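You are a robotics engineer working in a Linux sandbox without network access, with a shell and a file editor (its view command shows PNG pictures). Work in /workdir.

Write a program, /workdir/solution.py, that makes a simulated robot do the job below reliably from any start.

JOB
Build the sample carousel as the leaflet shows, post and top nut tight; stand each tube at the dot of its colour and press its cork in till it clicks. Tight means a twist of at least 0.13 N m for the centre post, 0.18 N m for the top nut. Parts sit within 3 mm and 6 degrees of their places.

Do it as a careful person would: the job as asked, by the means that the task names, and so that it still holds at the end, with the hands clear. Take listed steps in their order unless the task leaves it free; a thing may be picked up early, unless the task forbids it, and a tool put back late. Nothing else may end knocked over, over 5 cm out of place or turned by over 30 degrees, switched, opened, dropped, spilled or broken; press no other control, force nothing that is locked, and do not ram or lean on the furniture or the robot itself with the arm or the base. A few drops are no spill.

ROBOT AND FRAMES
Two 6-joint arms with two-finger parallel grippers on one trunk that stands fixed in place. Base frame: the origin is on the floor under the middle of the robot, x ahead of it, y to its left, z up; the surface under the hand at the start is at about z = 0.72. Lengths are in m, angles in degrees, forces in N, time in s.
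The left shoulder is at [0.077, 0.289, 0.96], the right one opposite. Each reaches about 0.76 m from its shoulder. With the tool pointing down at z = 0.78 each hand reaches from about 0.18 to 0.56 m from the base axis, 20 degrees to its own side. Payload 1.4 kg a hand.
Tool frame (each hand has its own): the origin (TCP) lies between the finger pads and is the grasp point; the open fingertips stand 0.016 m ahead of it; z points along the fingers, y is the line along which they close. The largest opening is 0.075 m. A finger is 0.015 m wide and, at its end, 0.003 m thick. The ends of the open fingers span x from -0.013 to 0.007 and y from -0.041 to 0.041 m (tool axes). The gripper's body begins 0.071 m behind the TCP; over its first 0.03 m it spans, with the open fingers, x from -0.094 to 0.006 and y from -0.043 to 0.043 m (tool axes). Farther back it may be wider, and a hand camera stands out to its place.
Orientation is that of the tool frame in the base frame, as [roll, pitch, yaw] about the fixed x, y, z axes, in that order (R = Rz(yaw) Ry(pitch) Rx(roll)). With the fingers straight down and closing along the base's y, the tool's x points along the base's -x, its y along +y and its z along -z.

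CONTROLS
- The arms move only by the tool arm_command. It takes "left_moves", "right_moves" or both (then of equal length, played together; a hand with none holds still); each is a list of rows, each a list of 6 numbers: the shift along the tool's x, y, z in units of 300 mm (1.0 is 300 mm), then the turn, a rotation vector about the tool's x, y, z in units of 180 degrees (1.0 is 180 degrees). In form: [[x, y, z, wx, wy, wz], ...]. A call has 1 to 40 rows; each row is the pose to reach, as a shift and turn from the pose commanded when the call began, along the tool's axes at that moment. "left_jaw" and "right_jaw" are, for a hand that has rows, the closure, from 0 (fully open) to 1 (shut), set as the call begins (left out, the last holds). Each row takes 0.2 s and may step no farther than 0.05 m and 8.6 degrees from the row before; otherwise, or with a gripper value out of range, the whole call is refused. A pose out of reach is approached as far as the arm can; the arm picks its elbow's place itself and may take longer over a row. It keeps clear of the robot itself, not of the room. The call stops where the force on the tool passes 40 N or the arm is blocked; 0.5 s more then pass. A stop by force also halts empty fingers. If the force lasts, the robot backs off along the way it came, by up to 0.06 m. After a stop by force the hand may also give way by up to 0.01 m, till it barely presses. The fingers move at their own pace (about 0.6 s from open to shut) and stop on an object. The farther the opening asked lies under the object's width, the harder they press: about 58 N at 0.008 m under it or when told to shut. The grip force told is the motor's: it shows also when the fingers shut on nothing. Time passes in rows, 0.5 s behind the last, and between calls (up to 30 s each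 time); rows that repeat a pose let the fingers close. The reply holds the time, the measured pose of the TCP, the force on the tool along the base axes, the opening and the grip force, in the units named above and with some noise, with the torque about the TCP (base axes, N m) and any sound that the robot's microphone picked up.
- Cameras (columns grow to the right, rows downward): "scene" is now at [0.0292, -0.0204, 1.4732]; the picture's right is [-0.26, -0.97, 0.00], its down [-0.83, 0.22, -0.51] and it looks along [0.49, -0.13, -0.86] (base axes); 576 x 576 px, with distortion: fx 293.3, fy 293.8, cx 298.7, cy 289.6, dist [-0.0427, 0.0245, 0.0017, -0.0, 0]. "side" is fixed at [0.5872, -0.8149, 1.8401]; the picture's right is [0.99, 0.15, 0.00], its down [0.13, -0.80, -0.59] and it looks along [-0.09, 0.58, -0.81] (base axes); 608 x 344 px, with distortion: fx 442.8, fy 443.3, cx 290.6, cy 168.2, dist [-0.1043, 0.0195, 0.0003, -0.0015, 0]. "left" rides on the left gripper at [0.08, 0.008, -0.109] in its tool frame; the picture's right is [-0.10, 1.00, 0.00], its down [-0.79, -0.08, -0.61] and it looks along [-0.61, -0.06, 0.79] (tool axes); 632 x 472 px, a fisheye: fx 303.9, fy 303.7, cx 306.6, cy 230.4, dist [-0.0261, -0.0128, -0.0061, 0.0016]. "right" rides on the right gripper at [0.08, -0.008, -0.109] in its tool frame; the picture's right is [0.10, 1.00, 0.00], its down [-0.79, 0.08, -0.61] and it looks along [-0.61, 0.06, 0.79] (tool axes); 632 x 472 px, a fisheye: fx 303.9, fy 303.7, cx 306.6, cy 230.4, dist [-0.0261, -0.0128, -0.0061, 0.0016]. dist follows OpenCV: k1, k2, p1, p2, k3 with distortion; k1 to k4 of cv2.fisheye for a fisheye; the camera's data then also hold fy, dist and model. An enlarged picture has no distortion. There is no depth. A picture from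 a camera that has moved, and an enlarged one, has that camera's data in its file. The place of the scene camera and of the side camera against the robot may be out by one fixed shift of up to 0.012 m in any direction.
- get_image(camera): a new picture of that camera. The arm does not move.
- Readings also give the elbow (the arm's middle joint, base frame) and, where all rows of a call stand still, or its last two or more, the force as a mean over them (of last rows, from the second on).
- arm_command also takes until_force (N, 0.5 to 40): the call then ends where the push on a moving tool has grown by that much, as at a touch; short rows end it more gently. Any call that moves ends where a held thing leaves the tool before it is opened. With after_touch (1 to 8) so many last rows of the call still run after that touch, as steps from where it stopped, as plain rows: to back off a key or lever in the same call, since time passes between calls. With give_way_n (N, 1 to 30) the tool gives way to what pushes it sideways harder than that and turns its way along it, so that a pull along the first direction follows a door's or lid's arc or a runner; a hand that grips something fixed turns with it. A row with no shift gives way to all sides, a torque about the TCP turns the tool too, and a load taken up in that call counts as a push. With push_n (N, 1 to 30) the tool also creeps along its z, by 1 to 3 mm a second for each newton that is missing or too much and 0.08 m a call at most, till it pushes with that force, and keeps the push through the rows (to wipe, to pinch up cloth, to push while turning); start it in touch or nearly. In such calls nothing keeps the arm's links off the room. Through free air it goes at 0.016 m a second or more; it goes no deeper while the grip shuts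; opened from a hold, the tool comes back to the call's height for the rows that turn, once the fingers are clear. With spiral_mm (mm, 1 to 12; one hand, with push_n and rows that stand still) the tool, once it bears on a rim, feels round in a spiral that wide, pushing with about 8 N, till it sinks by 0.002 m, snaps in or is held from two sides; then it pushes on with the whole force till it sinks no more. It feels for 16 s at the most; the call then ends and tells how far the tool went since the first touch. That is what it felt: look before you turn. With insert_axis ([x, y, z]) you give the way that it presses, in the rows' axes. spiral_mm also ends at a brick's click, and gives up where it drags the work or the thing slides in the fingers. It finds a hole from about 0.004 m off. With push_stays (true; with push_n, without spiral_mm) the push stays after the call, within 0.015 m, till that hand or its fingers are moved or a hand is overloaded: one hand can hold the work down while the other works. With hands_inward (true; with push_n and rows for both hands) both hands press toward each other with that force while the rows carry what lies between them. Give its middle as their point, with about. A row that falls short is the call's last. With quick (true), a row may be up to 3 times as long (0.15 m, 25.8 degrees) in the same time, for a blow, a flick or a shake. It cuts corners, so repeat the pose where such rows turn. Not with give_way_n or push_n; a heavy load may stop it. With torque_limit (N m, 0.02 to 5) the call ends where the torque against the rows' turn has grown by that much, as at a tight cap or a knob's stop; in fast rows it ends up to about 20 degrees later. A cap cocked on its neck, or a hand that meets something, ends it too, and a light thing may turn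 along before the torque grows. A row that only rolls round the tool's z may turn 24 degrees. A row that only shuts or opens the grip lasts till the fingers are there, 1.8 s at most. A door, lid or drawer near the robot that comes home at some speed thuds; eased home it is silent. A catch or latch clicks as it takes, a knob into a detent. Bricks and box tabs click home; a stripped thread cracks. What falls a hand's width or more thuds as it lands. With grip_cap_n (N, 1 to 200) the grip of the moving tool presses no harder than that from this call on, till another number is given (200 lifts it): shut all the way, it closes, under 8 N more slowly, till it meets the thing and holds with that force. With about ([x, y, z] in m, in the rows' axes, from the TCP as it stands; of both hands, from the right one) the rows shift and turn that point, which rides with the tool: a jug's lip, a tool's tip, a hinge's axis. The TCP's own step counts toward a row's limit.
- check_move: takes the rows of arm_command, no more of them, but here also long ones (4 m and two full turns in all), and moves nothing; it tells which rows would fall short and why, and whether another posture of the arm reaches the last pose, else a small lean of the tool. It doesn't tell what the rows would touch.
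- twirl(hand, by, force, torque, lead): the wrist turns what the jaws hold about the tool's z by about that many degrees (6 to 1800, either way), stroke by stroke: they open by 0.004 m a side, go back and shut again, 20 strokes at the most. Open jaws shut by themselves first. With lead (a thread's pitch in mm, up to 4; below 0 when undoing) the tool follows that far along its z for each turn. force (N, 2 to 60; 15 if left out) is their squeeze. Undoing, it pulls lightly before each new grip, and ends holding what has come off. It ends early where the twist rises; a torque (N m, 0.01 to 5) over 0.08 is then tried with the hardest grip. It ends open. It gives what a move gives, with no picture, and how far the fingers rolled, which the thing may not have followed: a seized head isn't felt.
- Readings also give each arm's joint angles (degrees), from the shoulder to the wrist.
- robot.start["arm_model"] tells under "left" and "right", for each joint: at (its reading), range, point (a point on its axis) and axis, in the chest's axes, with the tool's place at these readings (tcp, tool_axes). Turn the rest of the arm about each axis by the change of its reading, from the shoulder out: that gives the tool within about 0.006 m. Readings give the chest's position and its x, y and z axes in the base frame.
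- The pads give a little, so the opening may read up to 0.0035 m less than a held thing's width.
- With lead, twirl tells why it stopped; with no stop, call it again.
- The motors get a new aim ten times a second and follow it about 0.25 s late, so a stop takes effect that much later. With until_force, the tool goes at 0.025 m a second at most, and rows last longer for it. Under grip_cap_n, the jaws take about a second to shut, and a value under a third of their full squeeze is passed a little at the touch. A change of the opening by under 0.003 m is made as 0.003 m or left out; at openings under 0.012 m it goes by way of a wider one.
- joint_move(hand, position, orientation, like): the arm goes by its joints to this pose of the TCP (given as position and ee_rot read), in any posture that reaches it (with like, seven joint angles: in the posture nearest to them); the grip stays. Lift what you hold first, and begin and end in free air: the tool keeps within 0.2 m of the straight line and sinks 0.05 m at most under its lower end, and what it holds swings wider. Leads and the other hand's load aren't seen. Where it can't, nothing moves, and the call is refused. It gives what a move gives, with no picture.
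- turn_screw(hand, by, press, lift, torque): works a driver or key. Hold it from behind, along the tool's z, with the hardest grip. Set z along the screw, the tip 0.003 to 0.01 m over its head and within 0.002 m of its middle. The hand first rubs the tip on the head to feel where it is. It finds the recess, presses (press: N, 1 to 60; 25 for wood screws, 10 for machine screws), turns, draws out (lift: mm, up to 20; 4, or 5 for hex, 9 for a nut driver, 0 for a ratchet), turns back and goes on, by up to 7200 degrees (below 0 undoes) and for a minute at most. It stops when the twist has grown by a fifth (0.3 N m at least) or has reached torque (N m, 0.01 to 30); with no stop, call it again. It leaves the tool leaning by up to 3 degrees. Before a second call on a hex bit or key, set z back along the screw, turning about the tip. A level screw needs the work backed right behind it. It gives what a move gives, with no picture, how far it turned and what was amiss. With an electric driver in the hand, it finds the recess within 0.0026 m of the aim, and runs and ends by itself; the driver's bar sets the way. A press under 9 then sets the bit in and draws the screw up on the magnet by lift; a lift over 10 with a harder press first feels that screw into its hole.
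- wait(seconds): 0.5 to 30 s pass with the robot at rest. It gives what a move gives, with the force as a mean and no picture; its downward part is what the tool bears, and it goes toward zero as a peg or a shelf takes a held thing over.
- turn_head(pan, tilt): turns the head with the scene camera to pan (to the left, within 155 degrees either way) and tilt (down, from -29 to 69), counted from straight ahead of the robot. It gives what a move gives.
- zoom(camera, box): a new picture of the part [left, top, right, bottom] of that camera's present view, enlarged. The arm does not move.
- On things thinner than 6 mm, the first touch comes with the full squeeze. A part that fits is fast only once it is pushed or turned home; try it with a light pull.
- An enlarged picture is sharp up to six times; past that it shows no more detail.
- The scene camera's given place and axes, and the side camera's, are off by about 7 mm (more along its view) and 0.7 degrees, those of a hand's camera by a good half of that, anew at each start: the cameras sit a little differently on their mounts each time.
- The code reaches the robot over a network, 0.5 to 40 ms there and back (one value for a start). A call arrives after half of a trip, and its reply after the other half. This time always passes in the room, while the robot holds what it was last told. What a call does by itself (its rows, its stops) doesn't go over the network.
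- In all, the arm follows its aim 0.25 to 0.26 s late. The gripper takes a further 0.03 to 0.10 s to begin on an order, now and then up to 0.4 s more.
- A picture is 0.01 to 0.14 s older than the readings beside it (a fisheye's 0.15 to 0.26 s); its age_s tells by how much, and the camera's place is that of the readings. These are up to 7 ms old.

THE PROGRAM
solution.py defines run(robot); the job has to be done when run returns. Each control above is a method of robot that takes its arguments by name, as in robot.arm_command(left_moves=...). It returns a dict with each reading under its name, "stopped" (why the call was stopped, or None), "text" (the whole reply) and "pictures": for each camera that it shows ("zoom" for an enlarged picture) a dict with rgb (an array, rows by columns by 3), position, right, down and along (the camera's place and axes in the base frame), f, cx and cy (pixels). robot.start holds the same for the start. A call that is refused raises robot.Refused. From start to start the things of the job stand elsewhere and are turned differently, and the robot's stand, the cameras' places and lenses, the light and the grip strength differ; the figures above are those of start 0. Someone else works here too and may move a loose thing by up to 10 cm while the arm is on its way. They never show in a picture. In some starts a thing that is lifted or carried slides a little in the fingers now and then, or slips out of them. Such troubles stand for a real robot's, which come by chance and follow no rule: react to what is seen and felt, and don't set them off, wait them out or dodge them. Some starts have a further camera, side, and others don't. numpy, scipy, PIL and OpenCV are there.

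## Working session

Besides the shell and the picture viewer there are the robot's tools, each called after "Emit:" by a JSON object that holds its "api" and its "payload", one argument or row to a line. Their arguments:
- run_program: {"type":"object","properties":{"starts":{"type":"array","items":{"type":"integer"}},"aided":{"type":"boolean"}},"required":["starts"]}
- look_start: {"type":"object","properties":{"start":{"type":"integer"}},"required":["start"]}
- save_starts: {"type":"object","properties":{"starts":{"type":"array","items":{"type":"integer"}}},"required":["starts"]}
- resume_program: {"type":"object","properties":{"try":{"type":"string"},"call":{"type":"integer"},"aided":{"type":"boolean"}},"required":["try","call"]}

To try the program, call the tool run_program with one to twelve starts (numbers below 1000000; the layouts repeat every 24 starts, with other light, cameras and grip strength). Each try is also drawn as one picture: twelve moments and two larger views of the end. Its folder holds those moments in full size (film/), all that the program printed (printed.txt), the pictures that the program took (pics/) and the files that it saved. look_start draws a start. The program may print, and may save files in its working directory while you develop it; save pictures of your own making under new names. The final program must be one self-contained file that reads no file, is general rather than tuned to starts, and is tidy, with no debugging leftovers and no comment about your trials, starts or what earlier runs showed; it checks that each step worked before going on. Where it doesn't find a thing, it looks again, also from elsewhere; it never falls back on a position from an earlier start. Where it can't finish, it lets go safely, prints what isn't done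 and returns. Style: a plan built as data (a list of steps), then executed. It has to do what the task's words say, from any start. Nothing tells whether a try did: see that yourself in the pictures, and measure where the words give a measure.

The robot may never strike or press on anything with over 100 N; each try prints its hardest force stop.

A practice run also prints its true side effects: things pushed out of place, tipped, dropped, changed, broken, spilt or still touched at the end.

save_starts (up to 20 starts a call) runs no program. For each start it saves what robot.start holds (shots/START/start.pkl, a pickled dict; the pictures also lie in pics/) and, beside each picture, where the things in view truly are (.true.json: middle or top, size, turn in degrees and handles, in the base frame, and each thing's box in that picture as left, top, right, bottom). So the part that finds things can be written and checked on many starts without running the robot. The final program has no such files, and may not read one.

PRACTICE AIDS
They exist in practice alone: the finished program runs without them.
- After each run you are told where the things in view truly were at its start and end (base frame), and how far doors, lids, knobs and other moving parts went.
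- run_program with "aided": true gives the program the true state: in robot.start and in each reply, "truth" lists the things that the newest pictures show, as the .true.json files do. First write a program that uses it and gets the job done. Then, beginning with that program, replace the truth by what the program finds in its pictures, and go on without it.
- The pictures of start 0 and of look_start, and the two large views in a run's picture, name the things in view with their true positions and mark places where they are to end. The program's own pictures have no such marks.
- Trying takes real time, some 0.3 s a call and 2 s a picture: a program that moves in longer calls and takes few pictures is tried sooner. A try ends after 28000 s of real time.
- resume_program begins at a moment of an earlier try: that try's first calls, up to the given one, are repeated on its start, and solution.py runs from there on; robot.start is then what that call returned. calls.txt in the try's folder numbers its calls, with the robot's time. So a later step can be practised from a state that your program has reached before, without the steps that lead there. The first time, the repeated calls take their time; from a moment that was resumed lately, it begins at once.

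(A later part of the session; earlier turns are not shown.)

```bash
cd /workdir; cat src/45_survey.py src/50_looking.py
```

```text
# ---------------------------------------------------------------------------
# Finding the loose parts by colour and outline in several views
# ---------------------------------------------------------------------------

@dataclass(frozen=True)
class Kind:
    """How a part looks. tint: logs of its brightness, red over green and yellow over blue, against the table's."""

    shape: Shape
    tint: tuple
    core: tuple  # radius, foot and top of the region that shows this tint
    count: int = 1
    spread: float = 0.04

    @property
    def middle(self):
        return (self.core[1] + self.core[2]) / 2

    def core_points(self):
        radius, foot, top = self.core
        return np.concatenate([ring(radius, z, 8) for z in np.linspace(foot, top, 3)])

    def likeness(self, tints):
        strength = length(self.tint[1:])
        a, b = unit(self.tint[1:])
        scales = np.array([[1 / 0.5, 0, 0], np.r_[0, a, b] / (self.spread + 0.3 * strength),
                           np.r_[0, -b, a] / (self.spread + 0.08 * strength)], np.float32)
        return np.exp(-0.5 * (((tints - np.float32(self.tint)) @ scales.T) ** 2).sum(-1))


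LABELS = {"green": (-0.85, -0.38, 0.29), "yellow": (-0.3, 0.19, 1.05), "red": (-0.85, 0.9, 0.45),
          "purple": (-0.3, 0.33, -0.42), "orange": (-0.5, 0.58, 1.15), "blue": (-0.65, -0.38, -0.72),
          "pink": (-0.05, 0.43, 0.03)}
KINDS = {"disc": Kind(DISC, (0.19, 0.18, 0.34), (0.03, 0.004, 0.006)),
         **{f"{colour} tube": Kind(TUBE, tint, (0.008, 0.033, 0.055)) for colour, tint in LABELS.items()},
         "post": Kind(POST, (0.0, 0.19, 0.75), (0.007, 0.008, 0.044)),
         "nut": Kind(NUT, (-0.6, 0.27, 0.24), (0.009, 0.016, 0.03)),
         "cork": Kind(CORK, (-0.05, 0.27, 0.45), (0.01, 0.016, 0.024), 7)}
BARE_TABLE = Kind(None, (0, 0.01, 0.02), None, spread=0.1)


def resting_poses(kind, place, step=None):
    """The ways in which a part may stand at a place; with a step in degrees, also those in which it may lie there."""
    foot = np.r_[place[:2], TABLE]
    if kind.shape is DISC:
        return [frame(about(UP, yaw), foot) for yaw in np.arange(0, 360 / 7, 360 / 7 / 12)]
    poses = [frame(p=foot)]
    for yaw in range(0, 360, step) if step else ():
        R = about(UP, yaw) @ about([0, 1, 0], 90)
        poses.append(frame(R, foot + kind.shape.radius * UP - R[:, 2] * kind.middle))
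    return poses


def doubt_at_rest(shape, pose):
    """How far a part that rests on the table or in the rack may be from its supposed pose."""
    if pose[2, 2] > 0.9:
        return [0.01, 0.01, 0.002 if shape is TUBE else 0.001, 0.003, 0.003, 0.1 if shape in (BASE, DISC) else 1e-6]
    return [0.001, 0.01, 0.01, 0.2, 0.003, 1e-6]


class Survey:
    """Wide views of the table from several places."""

    def __init__(self, views, base):
        self.plan = Plan(base[:2, 3] - [0.36, 0.5], base[:2, 3] + [0.45, 0.56], 0.003)
        for view in views:
            self.mask(view)
        cells = self.plan.points(TABLE)
        distance = np.linalg.norm(cells - base[:3, 3], axis=2)
        bare = (distance > 0.105) & (distance < 0.17) & ((cells - base[:3, 3]) @ base[:3, 3] < -0.02)
        for _ in range(2):
            self.views, self.tints = [], []
            for view in views:
                self.add(view, cells[bare][::3])
            bare = (self.likeness(BARE_TABLE, cells) > 0.45) & (distance < 0.4)

    @staticmethod
    def mask(view):
        """Marks the gripper and the dark corners of the lens as blind."""
        pixels = np.moveaxis(np.mgrid[2:view.size[0]:4, 2:view.size[1]:4], 0, -1)
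        off_centre = np.linalg.norm(pixels - view.centre, axis=2) > 0.97 * view.focal[0]
        covered = gripper_hides(view, carry(view.camera, view.rays(pixels.reshape(-1, 2))), 0.003)
        view.blind = cv2.resize((off_centre | covered.reshape(off_centre.shape)).T.astype(np.float32), tuple(view.size))

    def add(self, view, bare_points):
        """Takes in a view, its colours measured against those of the bare table."""
        pixels = view.project(bare_points)
        pixels = pixels[view.shows(pixels, 3)]
        if len(pixels) >= 50:
            logs = np.log(view.smooth(0.8) + 8)
            red, green, blue = np.moveaxis(logs - np.median(sample(logs, pixels), axis=0), 2, 0)
            self.tints.append(np.dstack([(red + green + blue) / 3, red - green, (red + green) / 2 - blue]))
            self.views.append(view)

    def likenesses(self, kind, points):
        """Per view, how much the points look like a kind of part, and whether it shows them."""
        pixels = [view.project(points).astype(np.float32) for view in self.views]
        shown = np.array([view.shows(at, 2) for view, at in zip(self.views, pixels)])
        return np.array([kind.likeness(sample(tints, at)) for tints, at in zip(self.tints, pixels)]) * shown, shown

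    def likeness(self, kind, points):
        likenesses, shown = self.likenesses(kind, points)
        return likenesses.sum(0) / (shown.sum(0) + 0.7)

    def candidates(self, kind, height, others):
        """Places at which something at a height over the table has the colour of a kind of part."""
        likeness = self.likeness(kind, self.plan.points(TABLE + height)).astype(np.float32)
        for x, y, radius, _ in (post for other in others for post in other.posts()):
            likeness[np.linalg.norm(self.plan.xy - [x, y], axis=2) < radius + 0.002] = 0
        inner, outer = (cv2.GaussianBlur(likeness, (0, 0), size * kind.shape.radius / self.plan.cell)
                        for size in (0.5, 1.5))
        cells = peaks(inner - 0.8 * outer, 6, 0.02)[:4 + 2 * kind.count]
        return [self.plan.place(cell, TABLE) for cell in cells]

    def judge(self, kind, poses, others):
        """A mark for a part near one of several poses at one place, and its best pose there."""
        place = poses[0][:3, 3]
        nearest = sorted(self.views, key=lambda view: (not view.shows(view.project(place), 20),
                                                       length(view.camera[:3, 3] - place)))[:4]
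        results = [search(kind.shape, pose, nearest, 0.007 if kind.shape.height < 0.05 else 0.009, others)
                   for pose in poses]
        pose = max(results, key=lambda result: result[1])[0]
        pose = fit(kind.shape, pose, nearest, doubt_at_rest(kind.shape, pose), others, (0.003, 0.0015))[0]
        edges = search(kind.shape, pose, nearest, 0.0008, others)[1]
        pose[2, 3] = max(pose[2, 3], place[2])
        return edges * math.sqrt(self.likeness(kind, carry(pose, kind.core_points())).mean()), pose

    def options(self, name, may_lie, others):
        """Mark and thing for each place at which a kind of part may stand or lie."""
        kind = KINDS[name]
        trials = [resting_poses(kind, place) for place in self.candidates(kind, kind.middle, others)]
        if may_lie and kind.shape is not DISC:
            trials += [resting_poses(kind, place, 12)[1:] for place in self.candidates(kind, kind.shape.radius, others)]
        return [(mark, Thing(name, kind.shape, pose)) for mark, pose in (self.judge(kind, poses, others) for poses in trials)]

    def find(self, wanted, others, may_lie, misses):
        """The wanted parts, so many of each kind, with their marks; the best mark wins each place.

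        Places at which a closer look has missed a part count for less.
        """
        options = [(mark * 0.5 ** sum(kind == name and length(place - thing.place) < 0.015 for kind, place in misses), thing)
                   for name in wanted if wanted[name] for mark, thing in self.options(name, name in may_lie, others)]
        found, taken = [], list(others)
        for mark, thing in sorted(options, key=lambda option: -option[0]):
            if sum(other.kind == thing.kind for other, _ in found) < wanted[thing.kind]:
                if mark > 0.04 and not any(map(thing.overlaps, taken)):
                    found.append((thing, mark))
                    taken.append(thing)
        return found

    def table_yaw(self):
        """The direction across the longest straight edge of the bare table."""
        slopes = np.dstack(np.gradient(self.likeness(BARE_TABLE, self.plan.points(TABLE)))).reshape(-1, 2)

        def sharpness(yaw):
            across = toward(yaw)[:2]
            lines = (self.plan.xy @ across).ravel() / (3 * self.plan.cell)
            return np.square(np.bincount((lines - lines.min()).astype(int), slopes @ across)).sum()

        return max(range(-90, 90), key=sharpness)

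    def bare(self, things):
        """Places between the parts at which the table is bare or has only a part on it."""
        bare = self.likeness(BARE_TABLE, self.plan.points(TABLE)) > 0.3
        for x, y, radius, _ in (post for thing in things if thing.shape is not TUBE for post in thing.posts()):
            bare[np.linalg.norm(self.plan.xy - [x, y], axis=2) < radius + 0.015] = True
        cells = cv2.erode(bare.astype(np.uint8), cv2.getStructuringElement(cv2.MORPH_ELLIPSE, (17, 17)))[::3, ::3] > 0
        places, directions = self.plan.xy[::3, ::3][cells], ring(1.0, 0, 36)[:, :2]
        extent = np.max([directions @ thing.place[:2] for thing in things], axis=0)
        return places[(places @ directions.T < extent).all(1)]

    def clutter(self, things):
        """Upright cylinders (x, y, radius, top) over what else stands between the parts, such as the rack."""
        likenesses, shown = self.likenesses(BARE_TABLE, self.plan.points(TABLE))
        taken = (likenesses.max(0) < 0.1) & (shown.sum(0) >= 2)
        distances = [np.linalg.norm(self.plan.xy - thing.place[:2], axis=2) for thing in things]
        taken &= np.min(distances, axis=0) < 0.14
        for x, y, radius, _ in (post for thing in things if thing.shape is not TUBE for post in thing.posts()):
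            taken[np.linalg.norm(self.plan.xy - [x, y], axis=2) < radius + 0.006] = False
        cells = cv2.erode(taken.astype(np.uint8), np.ones((7, 7), np.uint8))[::3, ::3] > 0
        places = self.plan.xy[::3, ::3][cells]
        return np.c_[places, np.full(len(places), 0.014), np.full(len(places), TABLE + 0.032)]


# ---------------------------------------------------------------------------
# Getting to know the table
# ---------------------------------------------------------------------------

# x, y (to the hand's own side), z, azimuth (likewise) and lean of the tool for the wide views
LOOKOUTS = ((0.27, 0.26, 1.0, 0, 6), (0.36, 0.26, 1.04, 0, 18), (0.42, 0.21, 1.04, -30, 12),
            (0.42, 0.11, 1.05, 10, 22), (0.31, 0.08, 1.0, 0, 6))


def lookouts(world, hand, aside=0.0):
    """Takes the hand to each of the lookouts that it can reach, shifted outward by `aside`."""
    for x, y, z, azimuth, lean in LOOKOUTS:
        for more in (0, 4, 8, 12):
            pose = frame(tool_axes(azimuth * hand.sign, lean + more), [x, (y + aside) * hand.sign, z])
            if hand.slack(hand.posture(pose)) > 5 and world.way(hand, pose, FULL_OPENING):
                world.travel(hand, pose, FULL_OPENING)
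                yield
                break


def find_base(world):
    for hand in world.hands:
        pose = spot_base(hand.look())
        if pose is not None:
            return pose
    for hand in world.hands:
        for _ in lookouts(world, hand):
            pose = spot_base(hand.look())
            if pose is not None:
                return pose
    raise Trouble("the carousel's base is not to be seen")


def telling_viewpoint(world, hand, calibration):
    """The free viewpoint of the base that would improve the arm's calibration most."""
    target, options = calibration.base[:3, 3] + BASE_TOP * UP, []
    for turn, lean, roll, distance in itertools.product(range(-60, 61, 20), range(0, 51, 10), (-50, 0, 50),
                                                        (0.27, 0.32, 0.38)):
        pose = viewpoint(hand, target, tool_axes(hand.bearing(target) + turn, lean, roll), distance, 14)
        if length(pose[:2, 3]) < length(target[:2]) - 0.03 and pose[2, 3] > world.floor + 0.03:
            read = hand.to_read(pose)
            if hand.slack(hand.joints(read)) > 9:
                options.append((calibration.news(hand, read), pose))
    for _, pose in sorted(options, key=lambda option: -option[0]):
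        if world.clearance(hand, [pose], FULL_OPENING) > 0.005 and world.way(hand, pose, FULL_OPENING):
            return pose
    raise Trouble(f"the {hand.side} hand finds no place from which to look at the base")


def calibrate(world):
    """Calibrates both arms on the base and takes the wide views."""
    calibration, views = Calibration(world.hands, find_base(world)), []

    def measure(hand, margin):
        view = hand.look(BASE.hull(calibration.base, margin))
        sighting = sight_base(view)
        if sighting is not None:
            calibration.add(hand, view.read, sighting)
        return sighting is not None

    for hand in world.hands:
        seen = 0
        for attempt in range(12):
            world.travel(hand, telling_viewpoint(world, hand, calibration), FULL_OPENING)
            seen += measure(hand, 0.005 if seen > 1 else 0.02 + 0.005 * attempt)
            if seen == 7:
                break
        else:
            raise Trouble(f"the {hand.side} camera does not see the base well")
        own = []
        for _ in lookouts(world, hand):
            own.append(hand.look())
            if own[-1].shows(own[-1].project(ring(DOT_CIRCLE, BASE_TOP, 7, calibration.base[:3, 3]))).all():
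                measure(hand, 0.005)
        locate_fingers(hand, own)
        views += [(hand, view) for view in own]
    for hand, view in views:
        hand.locate(view)
    world.things.append(Thing("base", BASE, calibration.base, placed=True))
    return [view for _, view in views]


def take_stock(world, views):
    """Finds all loose parts in the wide views. Those that have not moved keep their closer measured poses."""
    survey = Survey(views, world.get("base").pose)
    known = [thing for thing in world.things if thing.examined and not thing.placed]
    built = [thing for thing in world.things
             if thing.placed or thing in known and thing.upright and thing.place[2] > TABLE + 0.008]
    wanted = {name: kind.count - sum(thing.kind == name for thing in built) for name, kind in KINDS.items()}
    world.things = list(built)
    for thing, _ in survey.find(wanted, built, world.may_lie, world.misses):
        same = [old for old in known if old.kind == thing.kind and length(old.place - thing.place) < 0.008]
        world.things.append(same[0] if same else thing)
    world.clutter = survey.clutter(world.things)
    world.fence(survey.table_yaw())
    world.bare = np.r_[world.bare, survey.bare(world.things)]


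def get_to_know(world):
    take_stock(world, calibrate(world))


def vantages(world, target):
    """Takes a hand to one good view of a point after the other."""
    for turns in ((0, -20, 20), (45, 65), (-45, -65)):
        for hand in sorted(world.hands, key=lambda hand: length(hand.root - target)):
            for lean, turn, distance in itertools.product((15, 0, 30, 45, -15), turns, (0.28, 0.34, 0.4)):
                pose = viewpoint(hand, target, tool_axes(hand.bearing(target) + turn, lean), distance, 18)
                if hand.slack(hand.posture(pose)) > 6 and hand.snagged(pose) < 0.3:
                    if world.clearance(hand, [pose], FULL_OPENING) > 0.01 and world.way(hand, pose, FULL_OPENING):
                        world.travel(hand, pose, FULL_OPENING)
                        yield hand
                        break


def first_sight(hands, look):
    """What look tells for the first of the hands that sees what it looks for."""
    trouble = Trouble("no hand gets a free view")
    for hand in hands:
        try:
            return look(hand)
        except Unseen as unseen:
            trouble = unseen
    raise trouble


def recognise(world, thing, guesses, hand):
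    """Looks for a resting part near the guessed poses. Notes where it is, and tells its pose as this hand sees it."""
    shape, others = thing.shape, world.resting(thing)
    for radius in (0.012, 0.025):
        view = hand.look(np.concatenate([shape.hull(guess, radius) for guess in guesses]))
        pose, share = sight(shape, guesses, view, radius, partial(doubt_at_rest, shape), others)
        if share > 0.25:
            if not thing.examined and abs(pose[2, 2]) < 0.5:
                pose = right_way_round(shape, pose, KINDS[thing.kind].middle, view, doubt_at_rest(shape, pose), others)
            like = max(guesses, key=lambda guess: guess[:3, 2] @ pose[:3, 2])
            thing.pose, thing.examined = shifted(pose, (like[2, 3] - pose[2, 3]) * UP), True
            return pose
    thing.examined = False
    world.misses.append((thing.kind, thing.place))
    raise Unseen(thing)


def examine(world, thing):
    """A closer look at a part that may lie: the wide views do not tell its ends apart."""
    kind = KINDS[thing.kind]
    middle = carry(thing.pose, kind.middle * UP)
    look = partial(recognise, world, thing, [thing.pose] + resting_poses(kind, middle, 10))
    first_sight(itertools.islice(vantages(world, middle), 1), look)


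def in_the_way(world, hand, view, *ignore):
    """The things that may hide others in a view."""
    held = [Thing(hand.load.kind, hand.load.shape, view.tool @ hand.load_pose)] if hand.load else []
    return world.resting(*ignore) + held


def by_colour(base, view, others):
    """Of the base's seven poses that look alike but for the dots' colours, the one that the view shows."""
    dots = carry(base, ring(DOT_CIRCLE, BASE_TOP, 7))
    pixels = view.project(dots)
    shown = view.shows(pixels, 4) & ~gripper_hides(view, dots)
    for other in others:
        shown &= ~other.shape.hides(other.pose, dots, view.camera[:3, 3], 0.003)
    hues = hue_saturation(sample(view.smooth(3), pixels))[0]
    misses = [np.abs(wrap(hues - np.roll(list(HUES.values()), step)))[shown].clip(0, 40).sum() + 25 * bool(step)
              for step in range(7)]
    return base @ frame(about(UP, np.argmin(misses) * 360 / 7))


def carousel(world):
    """The base and, once it is on, the disc; and their common shape."""
    fixed = [thing for thing in world.things if thing.placed and thing.shape in (BASE, DISC)]
    return fixed, Stack([(thing.shape, inverse(fixed[0].pose) @ thing.pose) for thing in fixed])


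def move_carousel(world, pose):
    """Notes a new pose of the base; all that is built so far goes with it."""
    before = world.get("base").pose
    turn = about(UP, heading(pose[:3, 0]) - heading(before[:3, 0]))
    for thing in world.things:
        if thing.placed:
            thing.pose = shifted(turned(thing.pose, turn, before[:3, 3]), pose[:3, 3] - before[:3, 3])


def see_carousel(world, hand, radius=0.008):
    """Measures where the carousel stands, and tells the view."""
    base, (fixed, stack) = world.get("base"), carousel(world)
    view = hand.look(np.concatenate([thing.shape.hull(thing.pose, radius / 2) for thing in world.things if thing.placed]))
    others = in_the_way(world, hand, view, *fixed)

    def fits():
        for yaws, reach in (([0], radius), (range(-24, 25, 4), radius), (range(-24, 25, 6), 2.5 * radius)):
            guesses = [base.pose @ frame(about(UP, yaw)) for yaw in yaws]
            yield sight(stack, guesses, view, reach, lambda _: [0.005] * 3 + [0.004, 0.004, 0.1], others)[::-1]

    share, pose = best_of(fits(), 0.5)
    if share < 0.34:
        raise Unseen(base)
    move_carousel(world, pose)
    move_carousel(world, by_colour(base.pose, view, in_the_way(world, hand, view, base)))
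    return view


def look_again(world, aside):
    """Finds the carousel and the loose parts anew."""
    world.floor = OVER_ALL
    views = [hand.look() for hand in world.hands for _ in lookouts(world, hand, aside)]
    base = world.get("base")
    move_carousel(world, search(carousel(world)[1], base.pose, views, 0.11)[0])
    first_sight(vantages(world, base.place + 0.04 * UP), partial(see_carousel, world, radius=0.014))
    take_stock(world, views)
```

```bash
cd /workdir; cat src/15_view.py src/25_shapes.py src/30_calibration.py
```

```text
# ---------------------------------------------------------------------------
# Pictures
# ---------------------------------------------------------------------------

class View:
    """A picture with its lens. `told` is the camera pose that came with it, `camera` the best estimate."""

    def __init__(self, picture, source):
        self.source = source
        self.rgb = np.ascontiguousarray(picture["rgb"], np.uint8)
        self.size = np.array(self.rgb.shape[1::-1])
        self.focal = np.array([picture["f"], picture.get("fy", picture["f"])], float)
        self.centre = np.array([picture["cx"], picture["cy"]], float)
        self.model = picture.get("model")
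        self.dist = np.array(picture.get("dist", np.zeros(5)), float)
        axes = np.c_[picture["right"], picture["down"], picture["along"]]
        self.told = frame(Rotation.from_matrix(axes).as_matrix(), picture["position"])
        self.camera = self.told
        self.read = self.tool = self.opening = self.blind = None
        self.smoothed, self.edge_fields = {}, {}

    def pixels(self, points):
        """Pixels of points given in the camera's frame."""
        k = self.dist
        xy = points[..., :2] / np.maximum(points[..., 2:], 1e-6)
        if self.model == "fisheye":
            off_axis = np.linalg.norm(points[..., :2], axis=-1, keepdims=True) + 1e-12
            angle = np.minimum(np.arctan2(off_axis, points[..., 2:]), 1.3)
            xy = points[..., :2] / off_axis * angle * np.polyval([k[3], k[2], k[1], k[0], 1], angle ** 2)
        elif self.model:
            xy = xy * np.polyval([k[4], k[1], k[0], 1], np.minimum((xy ** 2).sum(-1, keepdims=True), 4))
        return xy * self.focal + self.centre

    def project(self, points):
        return self.pixels(carry(inverse(self.camera), points))

    def rays(self, pixels):
        """Unit directions, in the camera's frame, through the pixels."""
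        xy = ((np.asarray(pixels, float) - self.centre) / self.focal).reshape(-1, 1, 2)
        if self.model == "fisheye":
            xy = cv2.fisheye.undistortPoints(xy, np.eye(3), self.dist)
        elif self.model:
            xy = cv2.undistortPoints(xy, np.eye(3), self.dist)
        return unit(np.c_[xy.reshape(-1, 2), np.ones(len(xy))])

    def shows(self, pixels, border=0):
        inside = ((pixels >= border) & (pixels <= self.size - 1 - border)).all(-1)
        if self.blind is not None:
            inside &= sample(self.blind, pixels) < 0.5
        return inside

    def box_around(self, points):
        """A square box in the picture around points given in the camera's frame."""
        pixels = np.clip(self.pixels(points), 0, self.size)
        low, high = pixels.min(0), pixels.max(0)
        half = np.clip((high - low).max() / 2, 55, self.size.min() / 2)
        middle = np.clip((low + high) / 2, half, self.size - half)
        return [int(round(v)) for v in np.r_[middle - half, middle + half]]

    def smooth(self, sigma=1.0):
        if sigma not in self.smoothed:
            self.smoothed[sigma] = cv2.GaussianBlur(self.rgb.astype(np.float32), (0, 0), sigma)
        return self.smoothed[sigma]

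    def edges(self, sigma):
        """Per pixel, the doubled angle of the edge's normal, as a vector that is short where the edge is faint."""
        if sigma not in self.edge_fields:
            image = self.smooth(sigma)
            gx, gy = (cv2.Sobel(image, cv2.CV_32F, *order, scale=1 / 8) for order in ((1, 0), (0, 1)))
            xx, yy, xy = (gx * gx).sum(2), (gy * gy).sum(2), (gx * gy).sum(2)
            self.edge_fields[sigma] = np.dstack([xx - yy, 2 * xy]) / (xx + yy + (3 / sigma) ** 2)[..., None]
        return self.edge_fields[sigma]


def sample(image, pixels):
    """Interpolated values of an image at an array of pixels of any shape."""
    flat = np.clip(np.reshape(pixels, (-1, 2)), -9, 9999).astype(np.float32)
    grid = np.resize(flat, (len(flat) // 1024 + 1, 1024, 2))
    values = cv2.remap(image, grid[..., 0], grid[..., 1], cv2.INTER_LINEAR, borderMode=cv2.BORDER_REPLICATE)
    return values.reshape(-1, *image.shape[2:])[:len(flat)].reshape(pixels.shape[:-1] + image.shape[2:])


def hue_saturation(rgb):
    hsv = cv2.cvtColor(np.asarray(rgb, np.float32).reshape(-1, 1, 3), cv2.COLOR_RGB2HSV).reshape(np.shape(rgb))
    return hsv[..., 0], hsv[..., 1]


def peaks(score, radius, floor):
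    """Row and column of the local maxima of a map, best first."""
    score = np.asarray(score, np.float32)
    disc = cv2.getStructuringElement(cv2.MORPH_ELLIPSE, (2 * radius + 1, 2 * radius + 1))
    cells = np.argwhere((score >= cv2.dilate(score, disc)) & (score > floor))
    found = []
    for cell in cells[np.argsort(-score[tuple(cells.T)])]:
        if all(length(cell - other) > radius for other in found):
            found.append(cell)
    return np.array(found, int).reshape(-1, 2)


# ---------------------------------------------------------------------------
# The parts, and fitting their outlines to pictures
# ---------------------------------------------------------------------------

TABLE = 0.72
BASE_TOP, DOT_CIRCLE, POCKET_CIRCLE = 0.02, 0.079, 0.052
HUES = {"green": 125, "yellow": 48, "red": 0, "purple": 275, "orange": 25, "blue": 220, "pink": 335}
COLOURS = list(HUES)


@dataclass(frozen=True)
class Shape:
    """A turned part: (radius, height) along its outside from the foot up, and flat rings (x, y, z, radius)."""

    profile: tuple
    rings: tuple = ()
    clear_above: float = 1.0
    holes: tuple = ()

    @property
    def height(self):
        return self.profile[-1][1]

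    @property
    def radius(self):
        return max(r for r, _ in self.profile)

    def drums(self):
        """(radius, foot, top) of the cylinders that lie within the part."""
        return [(min(r0, r1), z0, z1) for (r0, z0), (r1, z1) in zip(self.profile, self.profile[1:]) if z1 > z0]

    def hull(self, pose, margin=0.0):
        r = self.radius + margin
        return carry(pose, np.r_[ring(r, -margin, 12), ring(r, self.height + margin, 12)])

    def outline(self, eye, spacing=0.002):
        """Points on the edges as seen from eye, and the directions of these edges."""
        points, directions = [], []
        for x, y, z, r in [(0, 0, z, r) for r, z in self.profile] + list(self.rings + self.holes):
            circle = ring(1.0, 0, int(np.clip(2 * np.pi * r / spacing, 12, 60)))
            points.append(r * circle + [x, y, z])
            directions.append(np.cross(UP, circle))
        for (r0, z0), (r1, z1) in zip(self.profile, self.profile[1:]):
            if z1 - z0 < 2 * spacing:
                continue
            cosine = (r0 + (r1 - r0) * (eye[2] - z0) / (z1 - z0)) / max(length(eye[:2]), 1e-6)
            steps = np.linspace(0, 1, int((z1 - z0) / spacing) + 2)[1:-1, None]
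            for side in (-1, 1) if abs(cosine) < 1 else ():
                out = toward(heading(eye) + side * math.degrees(math.acos(cosine)))
                foot, top = r0 * out + z0 * UP, r1 * out + z1 * UP
                points.append(foot + steps * (top - foot))
                directions.append(np.tile(unit(top - foot), (len(steps), 1)))
        return np.concatenate(points), np.concatenate(directions)

    def hides(self, pose, points, eye, swell=-0.0002):
        """Which points of the room the part, standing at pose, hides from eye."""
        start = carry(inverse(pose), points)
        way = carry(inverse(pose), eye) - start
        way[np.abs(way[:, 2]) < 1e-9, 2] = 1e-9
        nearest = -(start[:, :2] * way[:, :2]).sum(1) / ((way[:, :2] ** 2).sum(1) + 1e-12)
        hidden = np.zeros(len(start), bool)
        for radius, foot, top in self.drums():
            levels = np.array([[foot + 1e-5], [min(top, self.clear_above) - 1e-5]])
            ends = np.sort((levels - start[:, 2]) / way[:, 2], axis=0).clip(0, 1)
            closest = start[:, :2] + nearest.clip(*ends)[:, None] * way[:, :2]
            hits = (ends[1] > ends[0]) & (np.linalg.norm(closest, axis=1) < radius + swell)
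            for x, y, _, bore in self.holes:
                hits &= np.linalg.norm(start[:, :2] + ends[..., None] * way[:, :2] - [x, y], axis=2).max(0) > bore - swell
            hidden |= hits
        return hidden


@dataclass
class Stack:
    """Parts that are fixed to each other, as pairs of shape and pose."""

    parts: list

    def outline(self, eye):
        outlines = [(T, *shape.outline(carry(inverse(T), eye))) for shape, T in self.parts]
        return (np.concatenate([carry(T, points) for T, points, _ in outlines]),
                np.concatenate([directions @ T[:3, :3].T for T, _, directions in outlines]))

    def hides(self, pose, points, eye):
        return np.any([shape.hides(pose @ T, points, eye) for shape, T in self.parts], axis=0)


def seven(circle, z, radius):
    return tuple((*point, radius) for point in ring(circle, z, 7))


def millimetres(*pairs):
    return tuple((radius / 1000, height / 1000) for radius, height in pairs)


BASE = Shape(millimetres((89.7, 0), (89.7, 20)),
             seven(DOT_CIRCLE, BASE_TOP, 0.0085) + seven(POCKET_CIRCLE, BASE_TOP, 0.0132))
POST = Shape(millimetres((10.95, 0), (10.95, 50), (2.9, 50), (2.9, 75.45), (2, 77)))
DISC = Shape(millimetres((71.7, 0), (71.7, 6), (10.4, 6), (10.4, 18)),
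             ((0, 0, 0.018, 0.0034),), holes=seven(POCKET_CIRCLE, 0.006, 0.01365))
NUT = Shape(millimetres((10, 0), (10, 12), (15, 17), (15, 30), (12, 34)))
TUBE = Shape(millimetres((12.5, 0), (12.7, 24.8), (12.7, 61.7), (12.5, 95)), ((0, 0, 0.0788, 0.0107),), 0.0788)
CORK = Shape(millimetres((9.2, 0), (10.3, 2.7), (10.3, 12), (15, 12), (15, 24.5), (13.5, 26)))
FINISHED_CAROUSEL = Shape(millimetres((72, 0), (72, 123)))

FINGER_LENGTH = np.array([-110, -52, -36, -20, -9, 0, 8, 14, 16]) / 1000
FINGER_BACK = np.array([-94, -94, -50, -30.7, -23.4, -17.6, -10.4, -4.9, -3]) / 1000
FINGER_THICKNESS = np.array([26, 26, 17.9, 11.1, 7.1, 5.8, 4.2, 3.2, 2.8]) / 1000
FINGER_FRONT, BODY_FRONT = 0.005, -0.056


@dataclass
class Fingers:
    """The fingers' outline in the tool's frame, as the hand's own camera sees it."""

    opening: float

    def outline(self, eye):
        outer = np.c_[np.full(6, FINGER_FRONT), FINGER_THICKNESS[2:-1], FINGER_LENGTH[2:-1]]
        inner = np.c_[FINGER_BACK[3:-1], np.zeros(5), FINGER_LENGTH[3:-1]]
        tip = np.array([[FINGER_FRONT, 0.0022, 0.015], [FINGER_FRONT, 0.0003, 0.015]])
        lines = [(line + [0, self.opening / 2, 0]) * [1, side, 1] for line in (outer, inner, tip) for side in (-1, 1)]
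        pieces = [piece for line in lines for piece in zip(line, line[1:])]
        return (np.concatenate([np.linspace(a, b, 8)[1:-1] for a, b in pieces]),
                np.repeat([unit(b - a) for a, b in pieces], 6, axis=0))

    def hides(self, pose, points, eye):
        return np.zeros(len(points), bool)


def gripper_hides(view, points, margin=0.002):
    """Which points of the room lie behind the fingers or the body of the hand that took the view."""
    eye = (inverse(view.tool) @ view.camera)[:3, 3]
    rays = unit(carry(inverse(view.tool), points) - eye)
    depths = np.arange(0.07, 0.19, 0.003)
    x, y, z = (eye + rays[:, None] * depths[:, None]).T
    before = depths[:, None] < np.linalg.norm(points - view.camera[:3, 3], axis=1) - margin
    aside = np.abs(y) - view.opening / 2
    finger = (aside > -margin / 2) & (aside < np.interp(z, FINGER_LENGTH, FINGER_THICKNESS) + margin)
    within = (x < FINGER_FRONT + margin) & (x > np.interp(z, FINGER_LENGTH, FINGER_BACK) - margin)
    return (before & within & (z < FINGER_LENGTH[-1] + margin) & (finger | (z < BODY_FRONT))).any(0)


def doubled(normals):
    x, y = normals[..., 0], normals[..., 1]
    return np.stack([x * x - y * y, 2 * x * y], -1)


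def seen_outline(shape, pose, view, others=()):
    """The outline points that the view shows: in the part's frame, as pixels, and their normals there."""
    eye = view.camera[:3, 3]
    local, directions = shape.outline(carry(inverse(pose), eye))
    points = carry(pose, local)
    pixels = view.project(points)
    along = view.project(carry(pose, local + 1e-4 * directions)) - pixels
    keep = view.shows(pixels, 4) & ~shape.hides(pose, points, eye)
    for other in others:
        keep &= ~other.shape.hides(other.pose, points, eye, 0.0008)
    if view.tool is not None:
        keep &= ~gripper_hides(view, points)
    return local[keep], pixels[keep], unit(along[keep, ::-1] * [1, -1])


def pixels_per_metre(view, point):
    return view.focal[0] / length(point - view.camera[:3, 3])


def search(shape, pose, views, radius, others=(), across=UP):
    """The pose, shifted across a direction by up to radius, whose outline meets the most edges; and how well."""
    step = max(0.0008, radius / 20)
    shifts = np.mgrid[-radius:radius + 1e-6:step, -radius:radius + 1e-6:step, 0:1].reshape(3, -1).T
    shifts = shifts @ aligning(UP, unit(across)).T
    total, count = -0.05 * np.linalg.norm(shifts, axis=1) / radius, 0.2
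    for view in views:
        local, _, normals = seen_outline(shape, pose, view, others)
        if len(local) >= 15:
            edges = view.edges(max(1, round(0.6 * step * pixels_per_metre(view, pose[:3, 3]))))
            moved = view.project(carry(pose, local) + shifts[:, None])
            total, count = total + (sample(edges, moved) * doubled(normals)).sum(2).mean(1), count + 1
    return shifted(pose, shifts[total.argmax()]), total.max() / count


def nearest_edges(image, pixels, normals, reach):
    """How far along each normal the best edge within reach lies, and how steep it is."""
    steps = np.arange(-reach - 1.5, reach + 1.6, 0.5)
    profiles = sample(image, pixels[:, None] + steps[:, None] * normals[:, None])
    slopes = np.linalg.norm(profiles[:, 2:] - profiles[:, :-2], axis=2)
    before, at, after = slopes[:, :-2], slopes[:, 1:-1], slopes[:, 2:]
    crests = np.sqrt(at) * (at >= np.maximum(before, after)) * np.exp(-(steps[2:-2] / reach) ** 2)
    best = np.arange(len(pixels)), crests.argmax(1)
    fine = (before[best] - after[best]) / np.minimum(2 * (before[best] - 2 * at[best] + after[best]), -1e-6)
    return steps[2:-2][best[1]] + 0.5 * fine.clip(-1, 1), at[best] * (crests[best] > 0)


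def agreement(shape, pose, views, others=()):
    """How much of the outline lies along edges, counted for the direction in which the least of it does."""
    shares = []
    for view in views:
        _, pixels, normals = seen_outline(shape, pose, view, others)
        if len(pixels) >= 15:
            edges = view.edges(max(1, round(0.0003 * pixels_per_metre(view, pose[:3, 3]))))
            along = (sample(edges, pixels) * doubled(normals)).sum(1)
            weights = (normals @ ring(1.0, 0, 24)[:12, :2].T) ** 4
            shares.append((along @ weights / (weights.sum(0) + 1)).min())
    return float(np.mean(shares)) if shares else 0.0


def fit(shape, pose, views, doubt, others=(), reaches=(0.002, 0.0012, 0.0007, 0.0005), prior=None):
    """Moves the pose until the outline lies on the views' edges; also tells its agreement with them.

    doubt is how far off the prior, or else the pose, may be: three shifts and three turns in the part's axes.
    """
    first = pose if prior is None else prior
    for reach in np.repeat(reaches, 2):
        stiffness = np.diag(1 / np.square(doubt))
        pull = stiffness @ twist_of(inverse(pose) @ first)
        for view in views:
            local, pixels, normals = seen_outline(shape, pose, view, others)
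            if len(local) < 15:
                continue
            scale = pixels_per_metre(view, pose[:3, 3])
            image = view.smooth(max(1.0, round(0.00025 * scale, 0)))
            offsets, steepness = nearest_edges(image, pixels, normals, max(reach * scale, 1.5))
            effect = np.stack([((view.project(carry(pose @ nudge(e), local)) - pixels) * normals).sum(1)
                               for e in 1e-5 * np.eye(6)], 1) / 1e-5
            clear = np.clip(steepness - 1, 0, 2) / 2
            weights = clear / (1 + (2.5 * offsets / (reach * scale)) ** 2) * 30 / len(local) / (0.0002 * scale) ** 2
            stiffness += effect.T @ (effect * weights[:, None])
            pull += effect.T @ (offsets * weights)
        pose = pose @ nudge(np.linalg.solve(stiffness, pull))
    return pose, agreement(shape, pose, views, others)


def sight(shape, guesses, view, radius, doubt, others=()):
    """Pose and agreement of a part that lies within radius of one of the guesses; doubt(pose) is as for fit.

    The first guess is the likeliest, and wins where another agrees only a little better.
    """
    across = view.camera[:3, 3] - guesses[0][:3, 3]
    found = [(*search(shape, guess, [view], radius, others, across), guess) for guess in guesses]
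    fits = [fit(shape, pose, [view], doubt(guess), others, prior=guess)
            for pose, _, guess in found[:1] + sorted(found[1:], key=lambda result: -result[1])[:3]]
    best = max(fits, key=lambda result: result[1])
    return best if best[1] > fits[0][1] + 0.04 else fits[0]


def right_way_round(shape, pose, middle, view, doubt, others):
    """Of a lying part's two directions, the one of which the view shows more edges."""
    other_way = fit(shape, turned(pose, about(UP, 180), carry(pose, middle * UP)), [view], doubt, others)[0]
    return max(pose, other_way, key=lambda either: search(shape, either, [view], 0.0008, others)[1])


# ---------------------------------------------------------------------------
# Calibration: the base's dots show where each hand's camera truly is
# ---------------------------------------------------------------------------

class Plan:
    """A level grid over the table, onto which pictures are laid."""

    def __init__(self, low, high, cell):
        self.low, self.cell = np.array(low, float), cell
        self.xy = np.moveaxis(np.mgrid[low[0]:high[0]:cell, low[1]:high[1]:cell], 0, -1)

    def points(self, z):
        return np.dstack([self.xy, np.full(self.xy.shape[:2], z)])

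    def picture(self, view, z):
        """The view as if all that it shows lay at height z, and the cells that it covers."""
        pixels = view.project(self.points(z)).astype(np.float32)
        return sample(view.smooth(0.6), pixels), view.shows(pixels, 3)

    def place(self, cell, z):
        return np.r_[self.low + np.multiply(cell, self.cell), z]


def dot_candidates(view, z):
    """Places and hues of the coloured spots of about a dot's size."""
    plan = Plan((0.1, -0.5), (0.85, 0.5), 0.0015)
    image, covered = plan.picture(view, z)
    inner, outer = (cv2.GaussianBlur(image, (0, 0), size / plan.cell) for size in (0.004, 0.008))
    contrast = (inner - outer).max(2) / (outer.mean(2) + 20)
    hue, saturation = hue_saturation(inner)
    cells = peaks(contrast * covered * (saturation > 0.15), 7, 0.05)[:150]
    return np.array([plan.place(cell, z) for cell in cells]).reshape(-1, 3), hue[tuple(cells.T)]


def spot_base(view):
    """A rough pose of the base from its ring of coloured dots, or None."""
    spots, hues = dot_candidates(view, TABLE + BASE_TOP)
    dots = ring(DOT_CIRCLE, BASE_TOP, 7)
    places, pattern = spots[:, 0] + 1j * spots[:, 1], dots[:, 0] + 1j * dots[:, 1]
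    off_hue = np.abs(wrap(hues - np.array(list(HUES.values()))[:, None]))
    best_score, best = 3.2, None
    for (k, i), (m, j) in itertools.combinations(np.argwhere(off_hue < 22), 2):
        if (m - k) % 7 not in (2, 3, 4, 5):
            continue
        scale = (places[j] - places[i]) / (pattern[m] - pattern[k])
        if abs(abs(scale) - 1) < 0.15:
            expected = places[i] + scale * (pattern - pattern[k])
            match = 1 - (np.abs(expected[:, None] - places) / 0.014) ** 2 - (off_hue / 35) ** 2
            if match.max(1).clip(0).sum() > best_score:
                best_score, best = match.max(1).clip(0).sum(), match
    if best is None or (best.max(1) > 0).sum() < 5:
        return None
    found = best.max(1) > 0
    rays = carry(inverse(view.camera), spots[best.argmax(1)[found]])
    _, turns, shifts, _ = cv2.solvePnPGeneric(dots[found], rays[:, :2] / rays[:, 2:], np.eye(3), None,
                                              flags=cv2.SOLVEPNP_IPPE)
    poses = [view.camera @ frame(rotation(turn.ravel()), shift.ravel()) for turn, shift in zip(turns, shifts)]
    return max(poses, key=lambda pose: pose[2, 2])


def sight_base(view):
    """The base's pose in the camera's frame, or None."""
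    pose = spot_base(view)
    if pose is None:
        return None
    pose, share = fit(BASE, pose, [view], [0.05] * 3 + [0.3] * 3, reaches=(0.004, 0.003, 0.002, 0.001, 0.0005))
    return inverse(view.camera) @ pose if share > 0.45 else None


class Calibration:
    """Small twists of all links of both arms, estimated together with the base's pose."""

    NOISE = np.repeat([0.0007, math.radians(0.1)], 3)
    LINK_DOUBT = np.r_[np.c_[np.full((6, 3), 0.002), np.radians(0.15 + 1.85 * JOINT_AXES)].ravel(),
                       [0.004] * 3, [math.radians(0.5)] * 3]
    DOUBT = np.r_[LINK_DOUBT, LINK_DOUBT, 0.1, 0.1, 1e-4, 1e-4, 1e-4, 0.5]

    def __init__(self, hands, base):
        self.hands, self.sightings = hands, []
        for hand in hands:
            hand.flaws = np.eye(4)
        self.guess = frame(about(UP, heading(base[:3, 0])), [base[0, 3], base[1, 3], TABLE])
        self.state = np.zeros(len(self.DOUBT))
        self.covariance = np.diag(self.DOUBT ** 2)

    @property
    def base(self):
        return self.guess @ nudge(self.state[-6:])

    def effect(self, hand, read):
        """How the unknowns shift the base as seen from a read pose, in units of the noise; and the camera's pose."""
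        links = hand.links(hand.joints(read), hand.flaws)
        first = self.hands.index(hand) * len(self.LINK_DOUBT)
        rows = np.zeros((6, len(self.state)))
        rows[:, first:first + len(self.LINK_DOUBT)] = np.hstack([adjoint(inverse(self.base) @ T) for T in links])
        rows[:, -6:] = -np.eye(6)
        return rows / self.NOISE[:, None], links[-1] @ hand.mount

    def news(self, hand, read):
        """How much a look from a read pose would tell."""
        rows = self.effect(hand, read)[0]
        return np.linalg.slogdet(np.eye(6) + rows @ self.covariance @ rows.T)[1]

    def add(self, hand, read, sighting):
        self.sightings.append((hand, read, sighting))
        for _ in range(4):
            stiffness, pull, misses = np.diag(self.DOUBT ** -2.0), -self.state / self.DOUBT ** 2, []
            for viewer, viewpoint, seen in self.sightings:
                rows, camera = self.effect(viewer, viewpoint)
                miss = twist_of(inverse(camera @ seen) @ self.base) / self.NOISE
                stiffness += rows.T @ rows
                pull += rows.T @ miss
                misses.append(length(miss))
            self.covariance = np.linalg.inv(stiffness)
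            self.state += self.covariance @ pull
            for viewer, twists in zip(self.hands, self.state[:-6].reshape(2, 7, 6)):
                viewer.flaws = np.array([nudge(twist) for twist in twists])
        if max(misses) > 20:
            raise Trouble("the base has moved between two looks")


def locate_fingers(hand, views):
    """Finds where the camera sits on the hand: in the mean of several views only the fingers stay sharp."""
    mean = copy.copy(hand.lens)
    mean.rgb = (255 * np.mean([np.sqrt(view.rgb / 255) for view in views], axis=0)).astype(np.uint8)
    mean.camera, mean.smoothed, mean.edge_fields = hand.mount, {}, {}
    fingers = Fingers(views[0].opening)
    fits = [fit(fingers, search(fingers, frame(p=z * UP), [mean], 0.014)[0], [mean], [0.004] * 3 + [0.006] * 3)
            for z in (-0.006, 0, 0.006)]
    pose, share = max(fits, key=lambda result: result[1])
    if share < 0.2:
        raise Trouble(f"the {hand.side} camera does not show the fingers")
    hand.eye = inverse(pose) @ hand.mount
```

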